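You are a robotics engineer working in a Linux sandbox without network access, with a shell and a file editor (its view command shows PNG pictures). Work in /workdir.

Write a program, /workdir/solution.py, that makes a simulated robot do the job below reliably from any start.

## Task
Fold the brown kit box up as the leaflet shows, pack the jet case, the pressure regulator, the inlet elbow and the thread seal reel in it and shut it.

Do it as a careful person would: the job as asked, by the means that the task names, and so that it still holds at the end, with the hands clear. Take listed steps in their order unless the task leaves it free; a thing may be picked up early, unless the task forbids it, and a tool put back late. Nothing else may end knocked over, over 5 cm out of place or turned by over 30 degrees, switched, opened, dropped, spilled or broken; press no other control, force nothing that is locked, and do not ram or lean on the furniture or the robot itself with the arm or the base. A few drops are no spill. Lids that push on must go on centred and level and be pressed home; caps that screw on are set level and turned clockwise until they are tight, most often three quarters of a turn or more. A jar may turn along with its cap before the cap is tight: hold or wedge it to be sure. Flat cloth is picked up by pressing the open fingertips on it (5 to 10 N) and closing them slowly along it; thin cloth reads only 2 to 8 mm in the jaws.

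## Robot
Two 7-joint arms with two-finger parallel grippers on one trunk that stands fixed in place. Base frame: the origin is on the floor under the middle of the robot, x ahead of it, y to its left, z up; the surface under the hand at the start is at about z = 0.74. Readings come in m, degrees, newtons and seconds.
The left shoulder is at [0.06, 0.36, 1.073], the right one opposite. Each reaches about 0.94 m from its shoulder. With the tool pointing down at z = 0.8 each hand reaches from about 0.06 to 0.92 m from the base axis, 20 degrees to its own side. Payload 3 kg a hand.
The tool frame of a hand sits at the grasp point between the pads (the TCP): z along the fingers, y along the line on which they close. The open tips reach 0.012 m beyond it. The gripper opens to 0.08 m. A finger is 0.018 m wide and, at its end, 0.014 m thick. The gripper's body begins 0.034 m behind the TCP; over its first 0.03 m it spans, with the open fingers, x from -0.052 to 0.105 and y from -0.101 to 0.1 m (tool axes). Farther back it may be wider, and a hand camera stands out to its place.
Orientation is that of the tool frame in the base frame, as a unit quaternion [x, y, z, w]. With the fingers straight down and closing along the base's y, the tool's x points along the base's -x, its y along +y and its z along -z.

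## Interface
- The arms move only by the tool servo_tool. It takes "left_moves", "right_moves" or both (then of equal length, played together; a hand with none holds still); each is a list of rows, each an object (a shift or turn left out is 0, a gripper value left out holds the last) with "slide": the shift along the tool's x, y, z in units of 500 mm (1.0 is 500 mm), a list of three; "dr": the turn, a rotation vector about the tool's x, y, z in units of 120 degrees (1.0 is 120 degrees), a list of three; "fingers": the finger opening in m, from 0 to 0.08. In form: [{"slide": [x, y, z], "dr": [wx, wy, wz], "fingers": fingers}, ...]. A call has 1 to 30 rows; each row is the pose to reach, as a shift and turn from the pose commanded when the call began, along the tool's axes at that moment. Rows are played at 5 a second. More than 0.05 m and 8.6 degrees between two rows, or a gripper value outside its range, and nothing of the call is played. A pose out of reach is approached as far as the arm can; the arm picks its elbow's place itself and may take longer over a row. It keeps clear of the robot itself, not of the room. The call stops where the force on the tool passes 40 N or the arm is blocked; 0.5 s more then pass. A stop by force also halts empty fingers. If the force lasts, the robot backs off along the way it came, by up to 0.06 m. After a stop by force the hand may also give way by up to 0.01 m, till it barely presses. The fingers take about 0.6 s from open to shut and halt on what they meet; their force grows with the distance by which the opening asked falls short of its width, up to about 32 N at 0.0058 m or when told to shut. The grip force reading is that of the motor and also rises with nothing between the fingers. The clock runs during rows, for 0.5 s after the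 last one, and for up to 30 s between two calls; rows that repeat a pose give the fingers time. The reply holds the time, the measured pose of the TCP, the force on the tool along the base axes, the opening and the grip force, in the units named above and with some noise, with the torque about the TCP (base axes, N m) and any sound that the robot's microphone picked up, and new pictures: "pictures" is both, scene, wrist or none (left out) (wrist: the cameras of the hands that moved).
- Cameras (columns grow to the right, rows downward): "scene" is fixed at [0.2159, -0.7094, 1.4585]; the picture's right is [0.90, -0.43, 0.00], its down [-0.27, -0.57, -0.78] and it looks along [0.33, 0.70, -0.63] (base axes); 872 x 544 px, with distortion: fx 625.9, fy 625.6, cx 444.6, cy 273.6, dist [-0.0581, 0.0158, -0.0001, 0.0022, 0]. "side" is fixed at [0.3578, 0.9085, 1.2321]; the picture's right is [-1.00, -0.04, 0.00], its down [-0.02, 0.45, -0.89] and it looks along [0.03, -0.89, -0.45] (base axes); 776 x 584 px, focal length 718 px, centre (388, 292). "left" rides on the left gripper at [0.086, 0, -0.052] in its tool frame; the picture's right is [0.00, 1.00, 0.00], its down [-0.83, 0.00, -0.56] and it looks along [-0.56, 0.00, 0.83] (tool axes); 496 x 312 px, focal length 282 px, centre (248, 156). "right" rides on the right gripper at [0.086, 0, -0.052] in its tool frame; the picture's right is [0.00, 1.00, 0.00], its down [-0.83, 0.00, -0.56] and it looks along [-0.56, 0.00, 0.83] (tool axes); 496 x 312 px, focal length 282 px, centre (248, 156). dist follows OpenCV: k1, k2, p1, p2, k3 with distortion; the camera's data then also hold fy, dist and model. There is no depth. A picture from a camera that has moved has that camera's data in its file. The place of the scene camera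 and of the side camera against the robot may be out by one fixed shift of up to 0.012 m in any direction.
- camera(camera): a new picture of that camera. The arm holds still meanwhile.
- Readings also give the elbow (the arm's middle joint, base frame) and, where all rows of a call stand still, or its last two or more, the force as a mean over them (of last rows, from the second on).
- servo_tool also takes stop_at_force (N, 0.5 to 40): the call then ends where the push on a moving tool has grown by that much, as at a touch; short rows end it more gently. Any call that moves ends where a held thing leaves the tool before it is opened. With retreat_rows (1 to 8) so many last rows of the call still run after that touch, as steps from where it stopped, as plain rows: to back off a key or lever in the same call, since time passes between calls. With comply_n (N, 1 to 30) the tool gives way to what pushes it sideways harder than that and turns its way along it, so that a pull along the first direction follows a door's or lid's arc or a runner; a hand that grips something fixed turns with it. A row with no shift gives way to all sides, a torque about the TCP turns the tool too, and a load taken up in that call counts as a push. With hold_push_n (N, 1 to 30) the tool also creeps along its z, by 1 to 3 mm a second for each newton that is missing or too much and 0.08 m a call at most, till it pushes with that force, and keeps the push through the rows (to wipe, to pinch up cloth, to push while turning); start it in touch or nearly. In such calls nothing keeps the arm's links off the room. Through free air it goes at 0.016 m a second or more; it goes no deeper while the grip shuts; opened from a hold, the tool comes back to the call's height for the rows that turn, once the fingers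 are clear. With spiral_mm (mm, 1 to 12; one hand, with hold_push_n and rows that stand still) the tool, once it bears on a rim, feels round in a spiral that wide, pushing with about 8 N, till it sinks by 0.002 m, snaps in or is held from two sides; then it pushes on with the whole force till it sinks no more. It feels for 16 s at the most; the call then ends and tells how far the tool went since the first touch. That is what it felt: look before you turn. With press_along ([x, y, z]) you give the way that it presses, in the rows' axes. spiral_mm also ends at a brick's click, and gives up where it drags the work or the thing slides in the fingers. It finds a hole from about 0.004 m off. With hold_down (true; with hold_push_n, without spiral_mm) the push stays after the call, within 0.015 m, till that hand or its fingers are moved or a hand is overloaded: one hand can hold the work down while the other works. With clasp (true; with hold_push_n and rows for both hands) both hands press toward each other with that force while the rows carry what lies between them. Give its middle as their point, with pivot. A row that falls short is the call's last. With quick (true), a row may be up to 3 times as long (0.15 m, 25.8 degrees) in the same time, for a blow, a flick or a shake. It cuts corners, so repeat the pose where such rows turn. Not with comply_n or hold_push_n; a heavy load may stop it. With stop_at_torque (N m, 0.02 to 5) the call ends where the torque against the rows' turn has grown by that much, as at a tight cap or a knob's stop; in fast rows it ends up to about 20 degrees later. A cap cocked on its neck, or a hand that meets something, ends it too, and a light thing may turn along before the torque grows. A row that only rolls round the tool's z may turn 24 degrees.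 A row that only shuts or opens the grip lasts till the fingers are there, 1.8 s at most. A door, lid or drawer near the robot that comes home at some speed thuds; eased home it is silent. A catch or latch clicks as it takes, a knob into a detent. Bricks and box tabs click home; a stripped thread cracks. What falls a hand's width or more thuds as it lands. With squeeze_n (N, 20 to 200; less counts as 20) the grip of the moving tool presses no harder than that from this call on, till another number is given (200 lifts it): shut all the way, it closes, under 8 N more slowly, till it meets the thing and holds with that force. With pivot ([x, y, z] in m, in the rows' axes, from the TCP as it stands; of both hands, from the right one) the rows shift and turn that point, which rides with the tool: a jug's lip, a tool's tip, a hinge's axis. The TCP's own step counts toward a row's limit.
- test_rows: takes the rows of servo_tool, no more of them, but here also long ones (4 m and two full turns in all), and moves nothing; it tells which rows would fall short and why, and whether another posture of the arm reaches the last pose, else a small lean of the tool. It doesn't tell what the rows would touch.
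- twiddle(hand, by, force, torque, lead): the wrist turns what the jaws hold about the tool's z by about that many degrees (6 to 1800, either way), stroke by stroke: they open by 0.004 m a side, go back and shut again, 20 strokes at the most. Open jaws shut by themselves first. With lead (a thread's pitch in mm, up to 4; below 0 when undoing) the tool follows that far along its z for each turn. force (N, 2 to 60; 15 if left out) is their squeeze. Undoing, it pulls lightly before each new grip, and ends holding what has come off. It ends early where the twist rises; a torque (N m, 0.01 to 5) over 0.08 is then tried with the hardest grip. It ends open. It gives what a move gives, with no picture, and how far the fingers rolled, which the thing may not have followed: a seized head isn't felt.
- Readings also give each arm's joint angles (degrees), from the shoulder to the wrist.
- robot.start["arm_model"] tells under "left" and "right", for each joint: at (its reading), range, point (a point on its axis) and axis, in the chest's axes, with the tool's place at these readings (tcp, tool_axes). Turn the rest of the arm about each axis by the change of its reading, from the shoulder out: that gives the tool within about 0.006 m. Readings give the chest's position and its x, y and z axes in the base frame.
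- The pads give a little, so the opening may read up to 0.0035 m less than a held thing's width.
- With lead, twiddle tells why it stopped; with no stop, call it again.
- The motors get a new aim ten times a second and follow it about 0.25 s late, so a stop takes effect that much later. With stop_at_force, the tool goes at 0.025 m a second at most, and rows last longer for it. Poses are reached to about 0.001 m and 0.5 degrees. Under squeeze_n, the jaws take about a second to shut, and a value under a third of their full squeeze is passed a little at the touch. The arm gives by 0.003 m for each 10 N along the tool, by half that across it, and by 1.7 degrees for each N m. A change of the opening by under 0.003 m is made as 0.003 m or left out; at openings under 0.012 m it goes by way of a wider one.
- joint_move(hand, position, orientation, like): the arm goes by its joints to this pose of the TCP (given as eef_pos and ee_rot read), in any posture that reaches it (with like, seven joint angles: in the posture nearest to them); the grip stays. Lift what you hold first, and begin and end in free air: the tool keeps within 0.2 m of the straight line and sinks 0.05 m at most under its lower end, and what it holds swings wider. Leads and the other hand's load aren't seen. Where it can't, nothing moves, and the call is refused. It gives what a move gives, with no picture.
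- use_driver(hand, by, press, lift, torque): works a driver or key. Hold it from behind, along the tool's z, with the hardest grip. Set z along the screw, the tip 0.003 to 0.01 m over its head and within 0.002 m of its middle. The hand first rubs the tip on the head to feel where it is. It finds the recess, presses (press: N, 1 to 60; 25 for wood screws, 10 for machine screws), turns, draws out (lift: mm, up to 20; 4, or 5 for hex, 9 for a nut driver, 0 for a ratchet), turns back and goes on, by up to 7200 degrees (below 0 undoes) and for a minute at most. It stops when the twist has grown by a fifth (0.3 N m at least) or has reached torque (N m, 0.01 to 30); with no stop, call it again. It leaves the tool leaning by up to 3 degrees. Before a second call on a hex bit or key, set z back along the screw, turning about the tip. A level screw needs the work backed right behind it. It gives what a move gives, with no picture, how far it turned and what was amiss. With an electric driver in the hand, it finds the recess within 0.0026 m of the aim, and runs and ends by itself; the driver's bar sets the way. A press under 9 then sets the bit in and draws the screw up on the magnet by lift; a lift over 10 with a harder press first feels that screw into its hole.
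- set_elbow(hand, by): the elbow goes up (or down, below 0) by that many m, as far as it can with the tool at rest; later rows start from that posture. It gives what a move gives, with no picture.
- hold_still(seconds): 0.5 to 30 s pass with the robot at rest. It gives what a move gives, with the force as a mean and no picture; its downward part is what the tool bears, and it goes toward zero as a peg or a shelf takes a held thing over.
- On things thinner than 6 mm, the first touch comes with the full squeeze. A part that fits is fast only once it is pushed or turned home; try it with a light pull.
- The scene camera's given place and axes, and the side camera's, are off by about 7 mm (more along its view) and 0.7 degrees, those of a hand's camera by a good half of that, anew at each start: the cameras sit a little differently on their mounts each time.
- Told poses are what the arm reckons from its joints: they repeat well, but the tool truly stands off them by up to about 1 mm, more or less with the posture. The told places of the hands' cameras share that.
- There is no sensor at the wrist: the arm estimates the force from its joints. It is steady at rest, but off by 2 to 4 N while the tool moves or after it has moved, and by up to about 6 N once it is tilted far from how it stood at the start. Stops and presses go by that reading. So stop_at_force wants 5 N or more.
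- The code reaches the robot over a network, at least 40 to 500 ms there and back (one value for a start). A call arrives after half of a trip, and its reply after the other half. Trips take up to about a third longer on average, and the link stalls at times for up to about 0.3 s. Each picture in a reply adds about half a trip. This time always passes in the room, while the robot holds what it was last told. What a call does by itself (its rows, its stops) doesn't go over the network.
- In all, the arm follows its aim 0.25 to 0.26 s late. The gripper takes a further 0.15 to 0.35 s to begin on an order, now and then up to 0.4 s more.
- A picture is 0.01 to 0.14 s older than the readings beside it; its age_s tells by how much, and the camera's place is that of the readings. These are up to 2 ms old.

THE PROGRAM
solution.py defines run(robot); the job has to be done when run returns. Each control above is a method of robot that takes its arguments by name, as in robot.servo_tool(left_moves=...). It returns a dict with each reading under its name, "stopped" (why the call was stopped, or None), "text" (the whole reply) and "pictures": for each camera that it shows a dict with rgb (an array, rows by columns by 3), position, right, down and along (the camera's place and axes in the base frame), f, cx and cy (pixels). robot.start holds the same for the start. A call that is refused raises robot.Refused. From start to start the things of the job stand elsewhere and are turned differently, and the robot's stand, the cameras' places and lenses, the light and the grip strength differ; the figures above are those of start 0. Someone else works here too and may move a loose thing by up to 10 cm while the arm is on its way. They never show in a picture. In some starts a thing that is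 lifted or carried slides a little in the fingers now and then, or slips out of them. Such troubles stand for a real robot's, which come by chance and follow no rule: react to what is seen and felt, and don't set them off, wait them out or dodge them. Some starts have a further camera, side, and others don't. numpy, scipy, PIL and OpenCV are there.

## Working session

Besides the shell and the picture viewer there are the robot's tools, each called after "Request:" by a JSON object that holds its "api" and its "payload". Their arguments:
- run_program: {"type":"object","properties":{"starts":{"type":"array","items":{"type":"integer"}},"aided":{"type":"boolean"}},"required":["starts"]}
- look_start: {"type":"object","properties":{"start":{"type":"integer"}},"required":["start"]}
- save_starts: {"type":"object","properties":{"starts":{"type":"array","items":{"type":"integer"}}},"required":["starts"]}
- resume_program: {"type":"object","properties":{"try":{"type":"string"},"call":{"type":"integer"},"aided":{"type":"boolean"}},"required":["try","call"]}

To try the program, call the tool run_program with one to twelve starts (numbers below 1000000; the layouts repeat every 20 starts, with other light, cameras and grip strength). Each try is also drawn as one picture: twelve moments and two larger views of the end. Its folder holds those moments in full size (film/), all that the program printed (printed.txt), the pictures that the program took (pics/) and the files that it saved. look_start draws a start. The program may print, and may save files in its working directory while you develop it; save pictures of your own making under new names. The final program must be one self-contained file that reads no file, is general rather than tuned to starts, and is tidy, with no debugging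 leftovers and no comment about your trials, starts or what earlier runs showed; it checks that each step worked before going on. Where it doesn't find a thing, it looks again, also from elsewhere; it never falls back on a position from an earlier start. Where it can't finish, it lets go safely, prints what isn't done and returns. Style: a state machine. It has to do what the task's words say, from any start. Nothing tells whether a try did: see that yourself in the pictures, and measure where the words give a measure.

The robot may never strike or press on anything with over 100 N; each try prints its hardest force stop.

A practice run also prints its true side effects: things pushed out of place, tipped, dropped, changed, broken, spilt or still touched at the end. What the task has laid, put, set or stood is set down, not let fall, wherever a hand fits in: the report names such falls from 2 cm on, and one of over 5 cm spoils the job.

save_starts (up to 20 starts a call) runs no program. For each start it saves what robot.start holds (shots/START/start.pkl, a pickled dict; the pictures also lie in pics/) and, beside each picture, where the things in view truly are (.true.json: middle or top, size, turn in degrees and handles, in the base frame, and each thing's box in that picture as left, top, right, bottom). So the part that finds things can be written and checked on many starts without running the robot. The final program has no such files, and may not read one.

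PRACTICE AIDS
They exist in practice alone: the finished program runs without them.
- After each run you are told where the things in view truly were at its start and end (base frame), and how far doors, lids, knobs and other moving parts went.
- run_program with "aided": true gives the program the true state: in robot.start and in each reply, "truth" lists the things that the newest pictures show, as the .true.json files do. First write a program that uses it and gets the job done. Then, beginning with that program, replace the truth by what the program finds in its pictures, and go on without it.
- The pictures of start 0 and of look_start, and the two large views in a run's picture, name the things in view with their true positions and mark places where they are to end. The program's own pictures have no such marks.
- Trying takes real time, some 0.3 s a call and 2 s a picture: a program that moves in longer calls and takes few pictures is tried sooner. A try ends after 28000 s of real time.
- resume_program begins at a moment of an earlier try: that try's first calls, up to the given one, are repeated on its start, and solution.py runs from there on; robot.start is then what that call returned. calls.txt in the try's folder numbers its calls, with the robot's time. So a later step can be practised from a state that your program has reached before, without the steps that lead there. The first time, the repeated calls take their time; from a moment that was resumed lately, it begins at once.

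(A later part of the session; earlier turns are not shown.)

```bash
cd /workdir && for s in 3 19 7 9; do echo "=== $s"; grep -v '^      #' runs/045_start$s/log.txt | cut -c1-230 | grep -v 'parts'; done
```

```text
=== 3
#0 t0 STATE survey
#6 t4   fit n347 sh0.009 (0.457,-0.159,-12.2) err(4.7,1.4,-0.2) tilt0
#6 t4 STATE calibrate
#18 t18   fit n1063 sh0.003 (0.451,-0.161,-12.0) err(-0.8,-0.8,-0.0) tilt0
#18 t18 STATE clear
#29 t36 STATE clear
#40 t53 STATE clear
#40 t53 STATE near_side
#43 t56   fit n393 sh0.001 (0.451,-0.161,-12.0) err(-0.7,-0.6,-0.0) tilt0
#48 t68   fit n108 sh0.000 (0.451,-0.161,-11.9) err(-0.7,-1.0,0.1) tilt0
#53 t81   fit n103 sh0.000 (0.452,-0.161,-12.5) err(-1.8,0.2,-0.5) tilt0 Sn=2
#58 t94   fit n89 sh0.000 (0.453,-0.161,-12.5) err(-1.5,0.3,-0.5) tilt0 Sn=44
#67 t109   fit n107 sh0.000 (0.453,-0.161,-12.5) err(-0.9,0.2,-0.5) tilt0 Sn=87 EnF=-12/-14 EnB=-13/-15
#67 t109 STATE shift
#71 t116   fit n372 sh0.001 (0.453,-0.162,-12.3) err(-1.1,-0.6,-0.3) tilt0 Sn=85/85 EnF=-15/-14 EnB=-14
#76 t128 STATE shift
#79 t130   fit n372 sh0.001 (0.435,-0.049,-0.0) err(-0.2,-0.1,-0.0) tilt0 Sn=85/85 EnF=-15/-14 EnB=-14
#79 t130 STATE far_side
#82 t132   fit n370 sh0.001 (0.435,-0.049,-0.1) err(-0.4,-0.1,-0.1) tilt0 Sn=85/85 EnF=-14/-14 EnB=-14
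#87 t145   fit n122 sh0.000 (0.435,-0.049,-0.4) err(-1.1,0.0,-0.4) tilt0 Sn=88/85 EnF=-13/-14 EnB=-13
#92 t158   fit n98 sh0.000 (0.436,-0.048,0.4) err(0.9,-0.3,0.4) tilt0 Sf=43 Sn=87/85 EnF=-15/-14 EnB=-14
#104 t175   fit n121 sh0.000 (0.435,-0.048,0.2) err(0.2,-0.4,0.2) tilt0 Sf=90 EfF=-12/-25 EfB=-23/-25 Sn=87/85 EnF=-14/-14 EnB=-14
#104 t175 STATE ears
#108 t182   fit n391 sh0.001 (0.434,-0.050,0.2) err(-0.9,-0.5,0.2) tilt0 Sf=90 EfF=-25/-25 EfB=-25 Sn=85/85 EnF=-15/-14 EnB=-14
#143 t256 STATE ears
#147 t263   fit n346 sh0.001 (0.434,-0.049,0.1) err(-0.3,-0.5,0.1) tilt0 Sf=90 EfF=84/79 EfB=84 Sn=86/86 EnF=84/79 EnB=84
#147 t263 STATE front_wall
#150 t265   fit n352 sh0.000 (0.434,-0.050,0.1) err(-0.3,-0.5,0.1) tilt0 Sf=90 EfF=84/79 EfB=84 Sn=86/86 EnF=83/79 EnB=83
#155 t277   fit n102 sh0.005 (0.434,-0.051,0.0) err(0.4,-1.6,0.0) tilt0 front=2 Sf=90/90 EfF=83 EfB=84/79 Sn=86/86 EnF=83 EnB=83/79
#160 t293   fit n93 sh0.000 (0.435,-0.051,-0.0) err(-0.4,-2.0,-0.0) tilt0 front=24 Sf=84/83 EfF=83 EfB=84/79 Sn=82/82 EnF=83 EnB=83/79
#165 t306   fit n115 sh0.000 (0.434,-0.051,-0.1) err(-0.6,-1.8,-0.1) tilt0 front=38 Sf=82/81 EfF=83 EfB=84/79 Sn=80/79 EnF=83 EnB=83/79
#167 t317   txt ['stopped in row 27 (right hand): the force on the tool passed its limit at 44 N (the readings are from after the stop); the commanded pose is now the measured one']
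#167 t317 TROUBLE front_wall stopped in row 27 (right hand): the force on the tool passed its limit at 44 N (the readings are from after the stop); the commanded pose is now the measured one ['front_wall', 'move', 'play', 'send']
#177 t331   fit n514 sh0.078 (0.436,-0.011,0.0) err(0.3,-0.8,0.0) tilt0 front=39/71 top=0/22 Sf=73 EfF=83/88 EfB=83/79 Sn=66 EnF=83 EnB=82
#186 t340   fit n505 sh0.078 (0.436,-0.011,-0.0) err(0.4,-0.7,-0.0) tilt0 front=39/71 top=0/22 Sf=72 EfF=83/88 EfB=83/79 Sn=66 EnF=83 EnB=82
#195 t349   fit n511 sh0.078 (0.436,-0.011,0.0) err(0.4,-0.7,0.0) tilt0 front=39/71 top=0/22 Sf=73 EfF=83/88 EfB=82/79 Sn=66 EnF=83 EnB=82
#204 t358   fit n506 sh0.077 (0.436,-0.010,-0.0) err(0.2,-0.5,-0.0) tilt0 front=39/71 top=0/22 Sf=72 EfF=83/88 EfB=83/79 Sn=66 EnF=83 EnB=82
#207 t363 END
=== 19
#0 t0 STATE survey
#6 t6   fit n306 sh0.000 (0.509,-0.208,34.9) err(3.1,-2.0,-1.1) tilt0
#6 t6 STATE calibrate
#18 t23   fit n706 sh0.001 (0.506,-0.206,35.4) err(0.2,0.0,-0.6) tilt0
#18 t23 STATE clear
#29 t45 STATE clear
#40 t64 STATE clear
#40 t64 STATE near_side
#43 t68   fit n254 sh0.000 (0.506,-0.206,35.4) err(0.2,-0.0,-0.6) tilt0
#48 t81   fit n56 sh0.000 (0.506,-0.207,35.9) err(0.5,-0.6,-0.1) tilt0
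#49 t84 TROUBLE near_side an arm does not reach ['near_side', 'fold_side', 'raise_edge', 'travel']
#59 t98   fit n474 sh0.000 (0.507,-0.207,35.3) err(1.1,-0.8,-0.7) tilt0
#59 t98 STATE near_side
#62 t103   fit n255 sh0.000 (0.506,-0.206,35.4) err(0.2,-0.1,-0.6) tilt0
#67 t117   fit n56 sh0.000 (0.507,-0.207,35.8) err(0.7,-0.6,-0.2) tilt0
#72 t131   fit n56 sh0.000 (0.508,-0.206,35.3) err(-0.4,-1.1,0.3) tilt0 Sn=-2
#77 t145   fit n57 sh0.000 (0.509,-0.206,35.0) err(-0.2,-0.6,0.0) tilt0
#82 t159   fit n54 sh0.000 (0.509,-0.205,34.6) err(-1.2,-1.2,-0.4) tilt0 Sn=8
#87 t174   fit n49 sh0.000 (0.508,-0.205,34.3) err(-1.7,-0.7,-0.7) tilt0 Sn=15
#92 t188   fit n51 sh0.000 (0.509,-0.205,34.6) err(-0.8,0.0,-0.4) tilt0 Sn=19
#92 t188 TROUBLE near_side a panel does not come off the table ['near_side', 'fold_side', 'raise_edge']
#101 t200   fit n487 sh0.000 (0.511,-0.206,34.7) err(1.7,-0.5,-0.3) tilt0 Sn=26/33
#101 t200 STATE near_side
#104 t206   fit n246 sh0.000 (0.509,-0.205,34.7) err(0.5,-0.2,-0.3) tilt0 Sn=33
#109 t220   fit n51 sh0.000 (0.510,-0.205,35.1) err(0.0,-0.5,0.1) tilt0 Sn=35
#122 t242   fit n48 sh0.002 (0.511,-0.206,34.8) err(0.0,-0.6,-0.2) tilt0 Sn=95 EnF=-12/-38 EnB=-12/-38
#122 t242 STATE shift
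#126 t251   fit n214 sh0.005 (0.511,-0.205,34.6) err(-0.0,-0.0,-0.4) tilt0 Sn=94/94 EnF=-12/-38 EnB=-12
#131 t267 STATE shift
#134 t270   fit n295 sh0.008 (0.539,-0.050,0.1) err(0.3,-0.4,0.1) tilt0 Sn=90/90 EnF=-12/-38 EnB=-12
#134 t270 STATE far_side
#137 t273   fit n291 sh0.007 (0.539,-0.050,-0.0) err(0.1,-0.3,-0.0) tilt0 Sn=90/90 EnF=-12/-38 EnB=-13
#142 t287   fit n92 sh0.007 (0.539,-0.050,-0.3) err(0.1,-0.0,-0.3) tilt0 Sn=92/90 EnF=-12/-38 EnB=-13
#147 t301   fit n90 sh0.007 (0.539,-0.050,0.4) err(1.3,-0.9,0.4) tilt0 Sf=4 Sn=92/90 EnF=-12/-38 EnB=-13
#152 t315   fit n74 sh0.007 (0.540,-0.049,0.5) err(1.1,-0.4,0.5) tilt0 Sf=45 Sn=91/90 EnF=-12/-38 EnB=-14
#165 t336   fit n69 sh0.012 (0.539,-0.049,0.2) err(0.3,-0.4,0.2) tilt0 Sf=94 EfF=-12/-36 EfB=-12/-36 Sn=92/90 EnF=-12/-38 EnB=-14
#165 t336 STATE ears
#169 t344   fit n381 sh0.001 (0.539,-0.050,0.4) err(-0.3,-0.4,0.4) tilt0 Sf=94 EfF=-35/-36 EfB=-36 Sn=90/90 EnF=-37/-38 EnB=-37
#204 t427 STATE ears
#208 t434   fit n334 sh0.000 (0.539,-0.051,0.2) err(-0.1,-0.6,0.2) tilt0 Sf=90 EfF=84/80 EfB=84 Sn=91/91 EnF=84/80 EnB=84
#208 t434 STATE front_wall
#211 t437   fit n335 sh0.000 (0.539,-0.051,0.3) err(-0.3,-0.7,0.3) tilt0 Sf=89 EfF=84/80 EfB=84 Sn=91/91 EnF=83/80 EnB=83
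#216 t450   fit n80 sh0.002 (0.538,-0.051,0.3) err(-0.6,-1.4,0.3) tilt0 front=2 Sf=90/90 EfF=84 EfB=84/80 Sn=92/91 EnF=83 EnB=83/80
#221 t468   fit n81 sh0.000 (0.539,-0.052,0.3) err(-0.1,-2.4,0.3) tilt0 front=24 Sf=85/85 EfF=84 EfB=84/80 Sn=87/85 EnF=83 EnB=83/80
#226 t483   fit n97 sh0.000 (0.538,-0.051,0.3) err(-0.8,-0.8,0.3) tilt0 front=39 Sf=83/83 EfF=84 EfB=84/80 Sn=86/84 EnF=83 EnB=83/80
#228 t494   txt ['stopped in row 26 (right hand): the force on the tool passed its limit at 42 N (the readings are from after the stop); the commanded pose is now the measured one']
#228 t494 TROUBLE front_wall stopped in row 26 (right hand): the force on the tool passed its limit at 42 N (the readings are from after the stop); the commanded pose is now the measured one ['front_wall', 'move', 'play', 'send']
#228 t494 END
=== 7
#0 t0 STATE survey
#6 t5   fit n378 sh0.000 (0.445,-0.037,-21.2) err(0.1,-2.0,-0.2) tilt0
#6 t5 STATE calibrate
#18 t22   fit n806 sh0.002 (0.444,-0.035,-21.2) err(-0.6,0.2,-0.2) tilt0
#18 t22 STATE clear
#30 t47 STATE clear
#42 t69 STATE clear
#42 t69 STATE near_side
#45 t73   fit n325 sh0.001 (0.444,-0.035,-21.2) err(-0.5,0.4,-0.2) tilt0
#50 t86   fit n91 sh0.000 (0.444,-0.035,-21.4) err(-0.5,0.3,-0.4) tilt0
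#55 t99   fit n90 sh0.000 (0.446,-0.035,-21.1) err(-0.7,0.1,-0.1) tilt0
#60 t112   fit n89 sh0.000 (0.447,-0.035,-20.8) err(-1.0,0.7,0.2) tilt0 Sn=3
#65 t125   fit n68 sh0.000 (0.447,-0.036,-20.9) err(-1.1,0.0,0.1) tilt0 Sn=44
#74 t141   fit n87 sh0.000 (0.447,-0.036,-20.9) err(-1.6,0.4,0.1) tilt0 Sn=88 EnF=-12/-16 EnB=-14/-16
#74 t141 STATE shift
#78 t149   fit n297 sh0.001 (0.448,-0.035,-20.7) err(-0.2,-0.1,0.3) tilt0 Sn=86/86 EnF=-15/-16 EnB=-15
#83 t161 STATE shift
#86 t164   fit n346 sh0.000 (0.487,0.051,0.0) err(-0.3,-0.1,0.0) tilt0 Sn=86/86 EnF=-16/-16 EnB=-15
#86 t164 STATE far_side
#89 t167   fit n333 sh0.000 (0.486,0.051,0.1) err(-0.6,-0.2,0.1) tilt0 Sn=87/86 EnF=-16/-16 EnB=-14
#94 t180   fit n99 sh0.000 (0.486,0.051,0.4) err(-0.8,-0.2,0.4) tilt0 Sn=90/86 EnF=-16/-16 EnB=-14
#97 t192   txt ['the right forearm leant on something, up to 15 N', 'stopped in row 1 (right hand): the arm was blocked; the commanded pose is now the measured one']
#97 t192 TROUBLE far_side stopped in row 1 (right hand): the arm was blocked; the commanded pose is now the measured one ['far_side', 'fold_side', 'raise_edge', 'move']
#98 t193   txt ['the left forearm leant on something, up to 5 N']
#99 t194   txt ['the left forearm leant on something, up to 5 N']
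#100 t195   txt ['the left forearm leant on something, up to 5 N']
#112 t207 END
=== 9
#0 t0 STATE survey
#6 t5   fit n495 sh0.000 (0.632,-0.044,20.6) err(1.4,-1.1,-0.4) tilt0
#6 t5 STATE calibrate
#18 t22   fit n951 sh0.002 (0.632,-0.042,20.9) err(0.7,0.6,-0.1) tilt0
#18 t22 STATE clear
#29 t43 STATE clear
#40 t60 STATE clear
#51 t78 STATE clear
#62 t98 STATE clear
#62 t98 STATE near_side
#65 t101   fit n379 sh0.000 (0.631,-0.042,21.0) err(0.3,0.5,-0.0) tilt0
#70 t114   fit n102 sh0.000 (0.632,-0.043,21.0) err(-0.4,0.5,0.0) tilt0
#75 t128   fit n102 sh0.000 (0.635,-0.042,20.5) err(-0.5,-0.0,0.5) tilt0
#80 t142   fit n100 sh0.000 (0.636,-0.042,20.1) err(-0.2,0.4,0.1) tilt0 Sn=5
#85 t156   fit n84 sh0.000 (0.636,-0.041,19.9) err(-0.7,0.9,-0.1) tilt0 Sn=43
#98 t178   fit n73 sh0.006 (0.637,-0.042,19.6) err(-1.1,0.4,-0.4) tilt0 Sn=96 EnF=-12/-40 EnB=-12/-40
#98 t178 STATE shift
#102 t185   fit n282 sh0.007 (0.637,-0.042,19.7) err(0.3,0.9,0.7) tilt0 Sn=95/95 EnF=-12/-40 EnB=-12
#107 t199 STATE shift
#110 t202   fit n283 sh0.009 (0.580,-0.049,0.4) err(0.5,0.4,0.4) tilt0 Sn=90/90 EnF=-12/-40 EnB=-12
#110 t202 STATE far_side
#113 t205   fit n279 sh0.009 (0.580,-0.049,0.4) err(0.5,0.4,0.4) tilt0 Sn=90/90 EnF=-12/-40 EnB=-13
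#118 t218   fit n92 sh0.008 (0.580,-0.049,0.2) err(0.7,0.3,0.2) tilt0 Sn=92/90 EnF=-12/-40 EnB=-13
#123 t232   fit n84 sh0.008 (0.580,-0.048,1.0) err(2.5,0.8,-0.0) tilt0 Sf=6 Sn=92/90 EnF=-12/-40 EnB=-13
#128 t246   fit n72 sh0.008 (0.581,-0.048,1.0) err(2.2,1.1,0.0) tilt0 Sf=45 Sn=91/90 EnF=-12/-40 EnB=-13
#141 t266   fit n63 sh0.013 (0.580,-0.048,0.7) err(0.9,0.8,-0.3) tilt0 Sf=93 EfF=-12/-32 EfB=-12/-32 Sn=92/90 EnF=-12/-40 EnB=-13
#141 t266 STATE ears
#145 t274   fit n361 sh0.001 (0.579,-0.049,0.7) err(0.2,1.1,0.7) tilt0 Sf=93 EfF=-31/-32 EfB=-32 Sn=90/90 EnF=-40/-40 EnB=-40
#159 t309   txt ['stopped in row 1 (right hand): the force on the tool passed its limit at 48 N (the readings are from after the stop); the commanded pose is now the measured one']
#159 t309 TROUBLE ears stopped in row 1 (right hand): the force on the tool passed its limit at 48 N (the readings are from after the stop); the commanded pose is now the measured one ['ears', 'fold_ear', 'pinch_card', 'grip']
#169 t324   fit n814 sh0.000 (0.609,-0.028,6.3) err(-1.3,0.5,0.3) tilt0 Sf=88 EfF=82 EfB=-32 Sn=85 EnF=-36/-36 EnB=-39
#169 t324 STATE ears
#172 t329   fit n371 sh0.001 (0.611,-0.027,6.7) err(1.4,0.5,0.7) tilt0 Sf=92 EfF=81/80 EfB=-31 Sn=83/84 EnF=-37/-36 EnB=-40
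#178 t349   txt ['stopped in row 1 (right hand): the force on the tool passed its limit at 40 N (the readings are from after the stop); the commanded pose is now the measured one']
#178 t349 TROUBLE ears stopped in row 1 (right hand): the force on the tool passed its limit at 40 N (the readings are from after the stop); the commanded pose is now the measured one ['ears', 'fold_ear', 'move', 'play']
#187 t362   fit n816 sh0.000 (0.619,-0.023,7.9) err(-1.4,1.2,-0.1) tilt0 Sf=88 EfF=81 EfB=-32 Sn=84 EnF=-36/-36 EnB=-39
#187 t362 STATE ears
#190 t367   fit n348 sh0.001 (0.621,-0.022,8.3) err(1.4,1.5,0.3) tilt0 Sf=92 EfF=81/80 EfB=-30 Sn=82/83 EnF=-37/-36 EnB=-39
#197 t387   txt ['stopped in row 1 (right hand): the force on the tool passed its limit at 41 N (the readings are from after the stop); the commanded pose is now the measured one']
#197 t387 TROUBLE ears stopped in row 1 (right hand): the force on the tool passed its limit at 41 N (the readings are from after the stop); the commanded pose is now the measured one ['ears', 'fold_ear', 'pinch_card', 'grip']
#197 t387 END
```

View /workdir/start0/pics/000_scene.png

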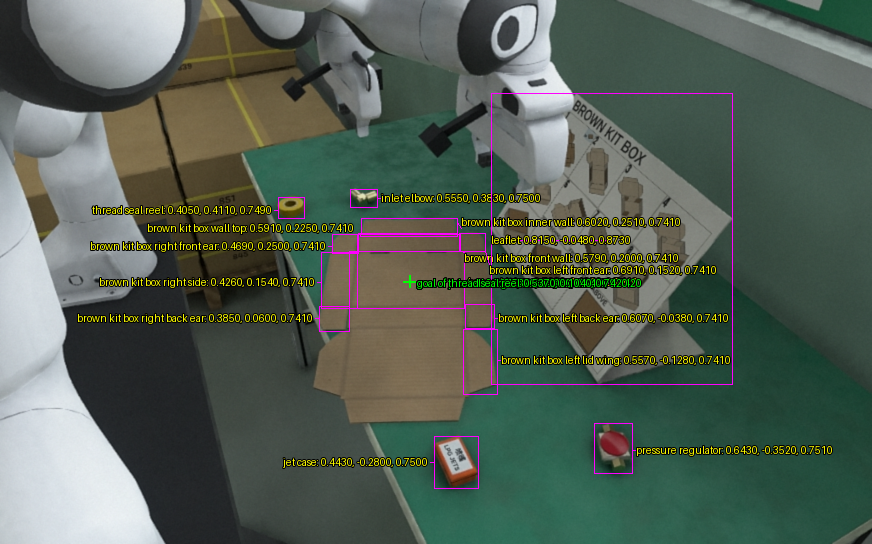

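```bash
cd /workdir && echo "== 3"; sed -n '/STATE front_wall/,/TROUBLE/p' runs/045_start3/log.txt | cut -c1-170; echo "== 19 near"; sed -n '/#43 t68/,/#59 /p' runs/045_start19/log.txt | cut -c1-170; echo "== 7"; sed -n '/#89 t167/,$p' runs/045_start7/log.txt | cut -c1-170; cat f3.py
```

```text
== 3
#147 t263 STATE front_wall
      #148 t265 s l [-20.4 279.9 172.3] F[ 1.1 -0.7  0.3] w80.0 q[13, -13, 8, 160, 4, 32, -42]
      #148 t265 s r [ -19.6 -160.   172.3] F[-0.7  2.3 -1.1] w80.0 q[31, -11, -8, 158, -3, 33, -35]
#150 t265   fit n352 sh0.000 (0.434,-0.050,0.1) err(-0.3,-0.5,0.1) tilt0 Sf=90 EfF=84/79 EfB=84 Sn=86/86 EnF=83/79 EnB=83
      #151 t270 s l [ -5.2 163.6 121. ] F[0.6 1.7 3.4] w80.0 q[20, 6, 13, 149, 71, 25, 17]
      #152 t272 s l [ -0.3 123.3  44.7] F[1.1 0.4 2.1] w80.0 q[21, 23, 11, 139, 98, 30, 27]
      #153 t275 s l [ -0.2 123.   17.2] F[-4.4  2.4 24.6] w80.0 q[21, 28, 11, 137, 102, 30, 22]
      #154 t277 s r [  -0.5 -200.5  152.3] F[-0.9  2.  -0.5] w80.0 q[31, -7, -15, 158, -3, 29, -72]
#155 t277   fit n102 sh0.005 (0.434,-0.051,0.0) err(0.4,-1.6,0.0) tilt0 front=2 Sf=90/90 EfF=83 EfB=84/79 Sn=86/86 EnF=83 EnB=83/79
      #156 t281 s r [  -0.1 -151.    26.4] F[-1.6  2.   0.3] w80.0 q[30, 20, -4, 152, 22, 8, 5]
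      #157 t288 s r [ -0.1 -87.3 116.6] F[-0.7  2.2 -1. ] w80.0 q[44, 6, -12, 150, 7, 23, 24]
      #158 t289 s r [  -0.7 -151.5  125.7] F[-0.1  2.1 -0.5] w80.0 q[39, 0, -16, 156, 5, 23, 18]
      #159 t293 s r [  -0.2 -199.9  152.1] F[-1.5  2.  -1.6] w80.0 q[37, -7, -22, 158, -5, 29, -70]
#160 t293   fit n93 sh0.000 (0.435,-0.051,-0.0) err(-0.4,-2.0,-0.0) tilt0 front=24 Sf=84/83 EfF=83 EfB=84/79 Sn=82/82 EnF=83 EnB=83/79
      #161 t297 s r [  -0.6 -148.8   36. ] F[-2.3  2.2  1.7] w80.0 q[36, 18, -8, 152, 26, 10, 3]
      #162 t301 s r [ -0.2 -42.1 108.9] F[ 1.3 -1.1 -0.4] w80.0 q[52, 10, -15, 146, 10, 24, 28]
      #163 t303 s r [  -0.3 -148.5   94.8] F[-2.   1.9  0.6] w80.0 q[43, 7, -18, 155, 12, 18, 14]
      #164 t306 s r [  -0.2 -200.3  152.8] F[-0.5  1.9 -0.9] w80.0 q[38, -7, -23, 158, -5, 29, -70]
#165 t306   fit n115 sh0.000 (0.434,-0.051,-0.1) err(-0.6,-1.8,-0.1) tilt0 front=38 Sf=82/81 EfF=83 EfB=84/79 Sn=80/79 EnF=83 EnB=83/79
      #166 t311 s r [  -0.5 -210.5   51.5] F[-0.5 -0.2 -1.5] w40.0 q[43, 19, -35, 150, 83, 46, -66]
      #167 t317 s r [  1.5 -55.7  54.8] F[-1.5  2.3  6.1] w24.3 q[74, 24, -34, 143, 51, 21, -5]
#167 t317   txt ['stopped in row 27 (right hand): the force on the tool passed its limit at 44 N (the readings are from after the stop); the commanded pose is now the mea
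#167 t317 TROUBLE front_wall stopped in row 27 (right hand): the force on the tool passed its limit at 44 N (the readings are from after the stop); the commanded pose is 
== 19 near
#43 t68   fit n254 sh0.000 (0.506,-0.206,35.4) err(0.2,-0.0,-0.6) tilt0
      #44 t73 s r [   9.4 -134.2  119.4] F[-0.6 -0.8  0.6] w79.6 q[17, 27, -19, 115, 36, 64, -9]
      #45 t76 s r [  19.5 -123.9   44.6] F[ 0.4 -0.8  0.5] w79.6 q[16, 41, -20, 106, 46, 72, 22]
      #46 t79 s r [  20.3 -124.    17.3] F[-4.7  2.9 25. ] w79.6 q[14, 45, -18, 105, 47, 70, 21]
      #47 t81 s l [-50.5 150.3 132.1] F[-0.5  0.3  0.8] w80.0 q[45, 21, 11, 123, -7, 36, 6]
#48 t81   fit n56 sh0.000 (0.506,-0.207,35.9) err(0.5,-0.6,-0.1) tilt0
      #49 t84 s l [-112.4  -20.9  101.5] F[-1.6  0.9 -0.2] w80.0 q[54, 52, 9, 73, -11, 56, 12]
#49 t84 TROUBLE near_side an arm does not reach ['near_side', 'fold_side', 'raise_edge', 'travel']
      #50 t85 s l [-112.1  -20.7  101.8] F[-1.4  0.8 -0.3] w80.0 q[54, 52, 9, 74, -11, 56, 12]
      #51 t86 s r [  19.3 -123.8   17.3] F[-4.6  2.9 25.1] w79.6 q[14, 45, -18, 104, 47, 70, 21]
      #52 t91 s l [346.4 524.1 296.7] F[-2.  -0.7  0.2] w80.0 q[13, -20, -21, 144, -8, 55, -2]
      #52 t91 s r [-146.5 -157.6  300.8] F[ 0.4 -0.4  0.1] w79.6 q[20, -22, -27, 144, -12, 56, 1]
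      #53 t93 j r [-146.8 -157.5  299.9] F[-0.3 -1.   0.6] w79.6 q[-8, -19, -1, 144, 0, 55, -8]
      #54 t95 s l [292.1 414.8 427.1] F[-0.3  0.1  1.6] w0.0 q[19, -1, -13, 103, 3, 108, 6]
      #54 t95 s r [-59.5 -72.2 430.1] F[-0.4 -1.1  0.2] w0.0 q[-2, 0, 8, 102, 3, 108, 6]
      #57 t98 s l [308.3 403.2 407.9] F[-0.9  0.1  1.2] w0.0 q[20, -12, -12, 119, -1, 81, 9]
      #57 t98 s r [-43.3 -83.4 410.2] F[-1.1 -0.5  0.3] w0.0 q[-1, -12, 8, 119, 2, 82, 6]
#59 t98   fit n474 sh0.000 (0.507,-0.207,35.3) err(1.1,-0.8,-0.7) tilt0
== 7
#89 t167   fit n333 sh0.000 (0.486,0.051,0.1) err(-0.6,-0.2,0.1) tilt0 Sn=87/86 EnF=-16/-16 EnB=-14
      #90 t172 s l [ -19.  -133.5  120.7] F[0.1 0.5 1.4] w79.4 q[26, 6, -6, 148, 64, 32, 13]
      #91 t174 s l [ -19.9 -123.6   45.1] F[ 0.  -2.2  0.6] w79.4 q[25, 22, -7, 142, 88, 40, 27]
      #92 t178 s l [ -19.8 -124.9   16.9] F[-7.4 -0.6 28.5] w79.4 q[24, 27, -7, 139, 91, 41, 22]
      #93 t180 s r [ 49.1 149.5 132.5] F[-1.4  0.4 -0.1] w80.1 q[-91, -34, 120, 126, 44, 44, -91]
#94 t180   fit n99 sh0.000 (0.486,0.051,0.4) err(-0.8,-0.2,0.4) tilt0 Sn=90/86 EnF=-16/-16 EnB=-14
      #95 t184 s r [113.7 -27.4  27.5] F[ 0.1 -1.2  0.9] w80.1 q[-123, -54, 158, 87, 26, 46, -66]
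      #96 t190 s r [ 86.2 -27.8  70.8] F[-1.3 -2.3  0.1] w80.1 q[-109, -50, 144, 94, 38, 50, -72]
      #97 t192 s r [113.4 -26.3  69.8] F[-2.8 -1.1  1.2] w80.1 q[-115, -52, 148, 88, 34, 52, -70]
#97 t192   txt ['the right forearm leant on something, up to 15 N', 'stopped in row 1 (right hand): the arm was blocked; the commanded pose is now the measured one']
#97 t192 TROUBLE far_side stopped in row 1 (right hand): the arm was blocked; the commanded pose is now the measured one ['far_side', 'fold_side', 'raise_edge', 'move']
      #98 t193 s l [ -18.1 -125.    17.4] F[ 0.1 -1.4  3.3] w79.4 q[24, 27, -7, 139, 90, 41, 23]
#98 t193   txt ['the left forearm leant on something, up to 5 N']
      #99 t194 s r [113.4 -26.2  69.9] F[-2.6 -1.2  1.3] w80.1 q[-115, -52, 148, 88, 34, 52, -70]
#99 t194   txt ['the left forearm leant on something, up to 5 N']
      #100 t195 s l [ -18.7 -124.5   17.7] F[ 0.2 -1.   1.6] w79.4 q[24, 26, -7, 139, 90, 41, 23]
      #100 t195 s r [112.6 -26.4  85.5] F[-1.4 -0.6  0.9] w80.1 q[-112, -52, 144, 88, 36, 54, -71]
#100 t195   txt ['the left forearm leant on something, up to 5 N']
      #101 t196 s l [ -18.4 -124.4   18.1] F[ 0.3 -1.   1.6] w79.4 q[24, 26, -7, 139, 90, 41, 23]
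      #102 t197 s r [112.4 -26.9  85.7] F[-1.1 -0.6  1.3] w80.1 q[-112, -52, 144, 88, 36, 54, -71]
      #103 t198 s l [ -18.2 -124.7   19.7] F[ 0.1 -1.   1. ] w79.4 q[24, 26, -7, 139, 90, 41, 23]
      #103 t198 s r [112.2 -27.   94.4] F[-0.9 -1.4 -0.5] w80.1 q[-112, -51, 143, 89, 36, 55, -71]
      #104 t199 s l [ -18.2 -124.7   19.6] F[ 0.  -0.9  0.9] w79.4 q[24, 26, -7, 139, 90, 41, 23]
      #105 t200 s r [112.3 -26.9  94.2] F[-1.  -1.4 -0.3] w80.1 q[-112, -51, 143, 88, 36, 55, -71]
      #106 t201 s l [ -18.2 -124.7   19.6] F[ 0. -1.  1.] w79.4 q[24, 26, -7, 139, 90, 41, 23]
      #106 t201 s r [112.4 -26.8  98. ] F[-0.7 -1.4 -1.1] w80.1 q[-112, -50, 143, 89, 36, 55, -71]
      #107 t202 s l [ -18.2 -124.7   19.6] F[ 0.  -0.9  1. ] w79.4 q[24, 26, -7, 139, 90, 41, 23]
      #108 t203 s r [112.4 -26.8  97.9] F[-0.6 -1.4 -1.1] w80.1 q[-112, -50, 143, 89, 36, 55, -71]
      #109 t204 s l [ -18.5 -124.5   21.5] F[ 0.3 -1.2  0.8] w79.4 q[24, 26, -7, 140, 90, 41, 23]
      #109 t204 s r [112.6 -26.8  99.9] F[-1.3 -1.1 -1.8] w80.1 q[-112, -50, 143, 89, 36, 55, -71]
      #110 t205 s l [ -18.4 -124.5   21.6] F[ 0.3 -1.2  0.8] w79.4 q[24, 26, -7, 140, 90, 41, 23]
      #111 t206 s r [112.6 -26.9  99.9] F[-1.1 -1.  -1.7] w80.1 q[-112, -50, 143, 89, 36, 55, -71]
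      #112 t207 s l [ -18.3 -124.7   23.3] F[ 0.3 -1.3  0.2] w79.4 q[24, 26, -7, 140, 90, 41, 24]
      #112 t207 s r [112.8 -26.6 100.9] F[-1.5 -1.2 -1.2] w80.1 q[-112, -50, 143, 89, 36, 55, -71]
#112 t207 END
DOWN=frame(-Z,-X)
def run(robot):
    b=Bot(robot); b.see('start',upd=True); h='right'
    RL=rot(X,-40)@frame(-Z,-Y)
    hold(b,'left',(0,0.122,0.002),RL,(-0.0088,0,TIP),0.008)
    R=rot(X,1.8)@DOWN
    P=lambda y,z,st=0.04: b.at((0,y,z+0.0005),R,(0,-0.04,TIP))+(0.08,st)
    arc=lambda a,r: P(-0.078-r*cs(a)[0],r*cs(a)[1],0.01)
    b.go(h,P(-0.191,0.09),P(-0.191,0.01)); b.sync(h)
    for k in range(3):
        b.go(h,P(-0.191,0.003,0.01),P(-0.191,-0.001,0.001),P(-0.181,-0.001,0.002),log=True)
        b.go(h,*[arc(a,0.102) for a in np.linspace(0,20,5)])
        b.go(h,*[arc(a,0.101) for a in np.linspace(25,45,5)],log=True)
        A=b.see('lift',('right',))
        if A.get('FW',0)>15: break
        b.go(h,P(-0.191,0.09))
    b.go(h,arc(55,0.088),arc(70,0.08),arc(88,0.075),log=True); b.see('push',('right',))
    b.go(h,P(-0.13,0.07,0.02),P(-0.17,0.07),P(-0.2,0.13),P(-0.25,0.13)); b.see('rel',('right',))
    def Q(y,z,t,w,st=0.008): return b.at((0,y,z),rot(X,t)@DOWN,(0,-w/2,TIP))+(w,st)
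    b.go(h,Q(-0.25,0.1,35,0.04,0.04),Q(-0.22,0.03,35,0.04,0.04))
    b.go(h,Q(-0.15,0.03,35,0.04),Q(-0.125,0.035,35,0.04),Q(-0.10,0.035,35,0.04),Q(-0.081,0.032,35,0.04),Q(-0.081,0.03,15,0.04),Q(-0.081,0.024,0,0.034),Q(-0.081,0.018,0,0.024),log=True); b.see('v6',('right',))
    for k in range(3):
        b.go(h,Q(-0.080,0.018,0,0.012)[:2]+(0.0,)); b.r.hold_still(seconds=1); b.n+=1; b.grip(h,0.0,log=True); b.see('v7',('right',))
        if b.last['right_gripper_width']<0.011: break
        b.by(h,[0,0,0.003],log=True); b.see('up',('right',))
        if b.last['right_gripper_width']<0.011: break
        b.go(h,Q(-0.081,0.018,0,0.024))
    b.grip(h,0.03); b.by(h,[0,0,0.07]); b.by('left',[0,0,0.07]); b.see('end',('right',))
```

```bash
cd /workdir && echo "== 9"; sed -n '/#85 t156/,/#102 /p' runs/045_start9/log.txt | cut -c1-150;  sed -n '/#145 t274/,/TROUBLE/p' runs/045_start9/log.txt | cut -c1-150; echo == 3;  sed -n '/#58 t94/,/#67 /p' runs/045_start3/log.txt | cut -c1-150; sed -n '/#92 t158/,/#104 /p' runs/045_start3/log.txt | cut -c1-150; cat p4_site.py | sed -n 1,90p
```

```text
== 9
#85 t156   fit n84 sh0.000 (0.636,-0.041,19.9) err(-0.7,0.9,-0.1) tilt0 Sn=43
      #86 t159 s l [-109.   -27.5   30.8] F[-0.4  0.6  0.9] w79.7 q[38, 46, 7, 98, -11, 36, -19]
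      #87 t162 s l [-57.1 -27.4  53.9] F[-3.5 -0.3  3.2] w79.9 q[34, 47, 7, 92, -10, 41, -24]
      #88 t164 s l [-24.9 -27.5  38.1] F[-10.9   6.8  15.8] w79.9 q[31, 52, 8, 85, -9, 43, -27]
      #89 t166 s l [-22.3 -27.9  34.5] F[-13.4   6.4  18.4] w79.9 q[31, 52, 8, 84, -9, 44, -28]
      #90 t167 s l [-21.3 -27.8  32.9] F[-12.4   7.1  18. ] w79.9 q[31, 53, 8, 84, -9, 44, -28]
      #91 t168 s l [-20.8 -27.7  32.1] F[-11.5   5.8  18.9] w79.9 q[31, 53, 8, 84, -9, 44, -28]
      #92 t169 s l [-19.6 -27.7  30.3] F[-10.3   8.2  19.4] w79.9 q[31, 53, 8, 84, -9, 44, -28]
      #93 t170 s l [-18.7 -27.7  27.6] F[-7.4  5.9 15.8] w79.9 q[31, 54, 8, 83, -9, 43, -28]
      #94 t171 s l [-17.9 -27.6  25.6] F[-4.9  5.9 16.5] w79.9 q[31, 54, 8, 83, -10, 43, -28]
      #96 t175 s l [-81.5 -27.3  84.3] F[ 0.4  0.4 -2.6] w79.7 q[35, 42, 8, 96, -10, 42, -22]
      #97 t178 s l [-50.1 148.9 132.3] F[ 1.7 -0.9  0. ] w79.7 q[20, 19, 10, 127, -6, 35, -36]
#98 t178   fit n73 sh0.006 (0.637,-0.042,19.6) err(-1.1,0.4,-0.4) tilt0 Sn=96 EnF=-12/-40 EnB=-12/-40
#98 t178 STATE shift
      #99 t183 s l [-28.2 245.6 161.8] F[ 0.1  0.9 -0.5] w79.7 q[16, 8, 5, 137, -1, 35, -26]
      #99 t183 s r [ -11.  -150.3  153.3] F[ 0.3  0.1 -1. ] w79.9 q[20, 29, -8, 105, 18, 49, -40]
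      #100 t185 s l [-20.  278.9 171.9] F[ 1.5  0.9 -0.4] w79.7 q[14, 4, 3, 140, 0, 36, -23]
      #100 t185 s r [ -20.4 -159.7  172.3] F[ 0.2  0.2 -0.3] w79.9 q[20, 25, -6, 109, 3, 46, -67]
#102 t185   fit n282 sh0.007 (0.637,-0.042,19.7) err(0.3,0.9,0.7) tilt0 Sn=95/95 EnF=-12/-40 EnB=-12
#145 t274   fit n361 sh0.001 (0.579,-0.049,0.7) err(0.2,1.1,0.7) tilt0 Sf=93 EfF=-31/-32 EfB=-32 Sn=90/90 EnF=-40/-40 EnB=-40
      #146 t280 s l [ -5.  269.7 119.7] F[-1.1 -0.4 -2.3] w79.9 q[2, 18, 8, 131, 50, 36, 19]
      #147 t282 s l [  0.3 265.8  45.4] F[0.1 1.3 0.1] w79.9 q[1, 31, 7, 125, 67, 40, 38]
      #148 t286 s l [  0.3 266.   17.5] F[-6.4 -0.  21.8] w79.9 q[1, 35, 8, 123, 69, 39, 36]
      #149 t288 s r [ 103.3 -118.3   40.6] F[-0.5 -1.4  0.4] w59.9 q[22, 43, -5, 102, 6, 36, -62]
      #150 t290 s r [  84.  -117.    40.6] F[ 0.4 -0.3 -2.7] w50.0 q[23, 40, -5, 106, 5, 34, -61]
      #151 t292 s r [  84.1 -116.8   40.7] F[-0.2 -0.1  0.2] w2.2 q[23, 40, -5, 106, 5, 33, -61]
      #152 t296 s r [ 60.1 -51.4  40.8] F[-0.8 -1.8  1. ] w2.2 q[48, 44, -25, 105, 28, 37, 40]
      #153 t297 s r [ 72.8 -39.6  40.9] F[-2.8 -3.8  1.5] w2.2 q[52, 48, -29, 101, 34, 41, 62]
      #155 t301 s r [ 53.  -77.   40.2] F[ 0.9  2.3 -0.3] w2.2 q[42, 40, -19, 110, 23, 33, 5]
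      #156 t302 s r [ 52.9 -77.2  39.8] F[-1.1  1.   0.6] w30.2 q[41, 40, -19, 110, 23, 34, 5]
      #157 t306 s r [-104. -119.   47.] F[-3.6 -7.2 23.4] w61.4 q[62, 25, -31, 141, 37, 22, 72]
      #158 t308 s r [ -86.8 -119.3   47. ] F[-12.2  -9.3  26.2] w53.3 q[60, 27, -31, 138, 36, 24, 72]
      #159 t309 s r [ -85.9 -119.3   49.3] F[-0.4  1.1  0. ] w7.9 q[60, 26, -32, 138, 35, 25, 72]
#159 t309   txt ['stopped in row 1 (right hand): the force on the tool passed its limit at 48 N (the readings are from after the stop); the commanded 
#159 t309 TROUBLE ears stopped in row 1 (right hand): the force on the tool passed its limit at 48 N (the readings are from after the stop); the comma
== 3
#58 t94   fit n89 sh0.000 (0.453,-0.161,-12.5) err(-1.5,0.3,-0.5) tilt0 Sn=44
      #59 t97 s l [-108.9  -27.3   31.1] F[0.7 0.8 0.9] w80.0 q[47, 37, 14, 116, -21, 28, -26]
      #60 t99 s l [-56.6 -27.3  53.9] F[-2.8  0.7  2.1] w80.0 q[43, 39, 15, 109, -19, 34, -32]
      #61 t101 s l [-24.5 -27.6  37.7] F[-9.9  4.8 16.1] w80.0 q[42, 44, 15, 102, -19, 36, -35]
      #62 t103 s l [-22.  -27.7  34.5] F[-13.5   5.2  20.1] w80.2 q[42, 45, 16, 101, -18, 37, -36]
      #63 t103 s l [-21.2 -27.7  33. ] F[-13.2   7.   21.3] w80.2 q[41, 45, 16, 100, -18, 37, -36]
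      #65 t107 s l [-82.1 -26.7  83.5] F[1.  0.6 1.2] w80.0 q[43, 33, 17, 114, -19, 34, -30]
      #66 t109 s l [-50.1 149.7 132.1] F[ 0.2 -0.5  0.8] w80.0 q[24, 16, 20, 133, -9, 33, -52]
#67 t109   fit n107 sh0.000 (0.453,-0.161,-12.5) err(-0.9,0.2,-0.5) tilt0 Sn=87 EnF=-12/-14 EnB=-13/-15
#92 t158   fit n98 sh0.000 (0.436,-0.048,0.4) err(0.9,-0.3,0.4) tilt0 Sf=43 Sn=87/85 EnF=-15/-14 EnB=-14
      #93 t161 s l [109.  -27.7  31.3] F[0.8 0.4 1.1] w80.0 q[32, 44, 10, 100, -11, 37, -42]
      #94 t163 s l [ 57.5 -27.1  54.1] F[3.9 0.6 2.2] w80.0 q[33, 37, 12, 111, -10, 35, -38]
      #95 t165 s l [ 25.6 -27.7  38.2] F[ 6.8  2.3 14.1] w80.0 q[36, 36, 11, 116, -12, 29, -34]
      #96 t166 s l [ 23.6 -27.7  35. ] F[12.9  2.4 15.6] w80.0 q[36, 36, 11, 116, -12, 28, -34]
      #97 t167 s l [ 22.7 -27.7  33.9] F[ 7.9  4.6 19.2] w80.0 q[36, 36, 10, 116, -12, 28, -34]
      #98 t168 s l [ 21.9 -27.6  32.8] F[ 7.2  5.1 21.4] w80.0 q[36, 36, 10, 116, -13, 28, -33]
      #99 t169 s l [ 21.6 -27.9  31.6] F[ 2.9  6.3 25. ] w80.0 q[37, 36, 10, 117, -13, 28, -33]
      #100 t170 s l [ 21.  -27.8  30.7] F[ 1.6  6.8 26.4] w80.0 q[37, 36, 10, 117, -13, 28, -33]
      #102 t173 s l [ 81.7 -27.   84.4] F[ 0.2 -0.3  1.4] w80.0 q[31, 36, 13, 107, -10, 40, -40]
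      #103 t175 s l [ 49.9 150.3 132. ] F[ 0.6 -0.3  1. ] w80.0 q[19, 12, 12, 138, -4, 31, -56]
#104 t175   fit n121 sh0.000 (0.435,-0.048,0.2) err(0.2,-0.4,0.2) tilt0 Sf=90 EfF=-12/-25 EfB=-23/-25 Sn=87/85 EnF=-14/-14 EnB=-14
# ---------------------------------------------------------------- the table, the leaflet and the parts

class Grid:
    """A level raster: rows along the base's x, columns along its y."""

    def __init__(self, low, high, cell):
        self.low, self.cell = vec(*low), cell
        self.points = np.stack(np.meshgrid(*[np.arange(a, b, cell) for a, b in zip(low, high)], indexing='ij'), -1)
        self.shape = self.points.shape[:2]

    def pixels(self, view, height):
        points = np.concatenate([self.points, np.full(self.shape + (1,), TABLE + height)], -1)
        return view.project(points)[0]

    def index(self, points):
        """(column, row) of points, as OpenCV counts."""
        return ((np.asarray(points)[..., :2] - self.low) / self.cell)[..., ::-1]

    def paint(self, polygons):
        mask = np.zeros(self.shape, np.uint8)
        for polygon in polygons:
            cv2.fillPoly(mask, [np.int32(self.index(polygon) * 16)], 1, shift=4)
        return mask

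    def distance_to(self, mask):
        return cv2.distanceTransform(np.uint8(mask == 0), cv2.DIST_L2, 5) * self.cell

    def read(self, image, points):
        index = self.index(points)
        return sample(image, index if index.ndim == 3 else index.reshape(1, -1, 2)).reshape(index.shape[:-1])


ROOM = Grid((0.0, -0.95), (1.05, 0.95), 0.004)


def footprint(box):
    return [face for slab in box.slabs().values() for face in slab]


def rectangle(x0, x1, y0, y1):
    return np.array([(x0, y0, 0), (x1, y0, 0), (x1, y1, 0), (x0, y1, 0)], float)


def best_match(score, grid, outlines, band):
    """Slide each outline (polygons about the origin) over score; returns (merit, index, place)."""
    reach = max(np.abs(polygon[:, :2]).max() for outline in outlines for polygon in outline) + band
    half = int(reach / grid.cell) + 1
    stencil = Grid((-half * grid.cell,) * 2, ((half + 0.5) * grid.cell,) * 2, grid.cell)
    padded = cv2.copyMakeBorder(np.float32(score), half, half, half, half, cv2.BORDER_CONSTANT, value=0)
    best = (-np.inf, 0, None)
    for index, outline in enumerate(outlines):
        inside = stencil.paint(outline)
        around = (stencil.distance_to(inside) < band) & (inside == 0)
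        template = np.float32(inside / inside.sum() - around / around.sum()) / 2
        _, merit, _, (column, row) = cv2.minMaxLoc(cv2.matchTemplate(padded, template, cv2.TM_CCORR))
        if merit > best[0]:
            best = (merit, index, grid.points[row, column])
    return best


def search_box(views, shapes):
    """Look for the box anywhere on the table; shapes are its possible flips and turns."""
    score, seen = np.zeros(ROOM.shape), np.full(ROOM.shape, 1e-6)
    for view in views:
        pixels = ROOM.pixels(view, 0.3 * shapes[0].height())
        score += sample(view.clear * np.where(view.card, 1.0, np.where(view.table, -1.0, -0.4)), pixels)
        seen += sample(view.clear, pixels)
    shapes = [shape.but({'x': 0, 'y': 0}) for shape in shapes]
    merit, index, (x, y) = best_match(score / seen, ROOM, [footprint(shape) for shape in shapes], 0.03)
    if merit < 0.45:
        raise Trouble('the box is not to be seen')
    return shapes[index].but({'x': x, 'y': y})


class Site:
    """Where the table top and the leaflet's stand are."""

    def __init__(self, views, box):
        green = np.uint8(np.any([sample(view.table & view.clear, ROOM.pixels(view, 0)) > 0.5 for view in views], 0))
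        green = cv2.morphologyEx(green, cv2.MORPH_OPEN, np.ones((3, 3)))
        _, labels, stats, _ = cv2.connectedComponentsWithStats(green)
        large = np.isin(labels, 1 + np.flatnonzero(stats[1:, cv2.CC_STAT_AREA] > 0.25 * stats[1:, cv2.CC_STAT_AREA].max()))
        top = cv2.fillConvexPoly(np.zeros(ROOM.shape, np.uint8), cv2.convexHull(cv2.findNonZero(np.uint8(large))), 1)
        self.to_edge = ROOM.distance_to(top == 0)
        seen = np.any([sample(view.clear, ROOM.pixels(view, 0)) > 0.5 for view in views], 0)
        taken = (self.to_edge > 0.012) & seen & (green == 0) & (ROOM.distance_to(ROOM.paint(footprint(box))) > 0.008)
        core = cv2.morphologyEx(np.uint8(taken), cv2.MORPH_OPEN, np.ones((19, 19)))
        self.to_stand = ROOM.distance_to(taken & (ROOM.distance_to(core) < 0.04))

    def work_place(self, flip):
```

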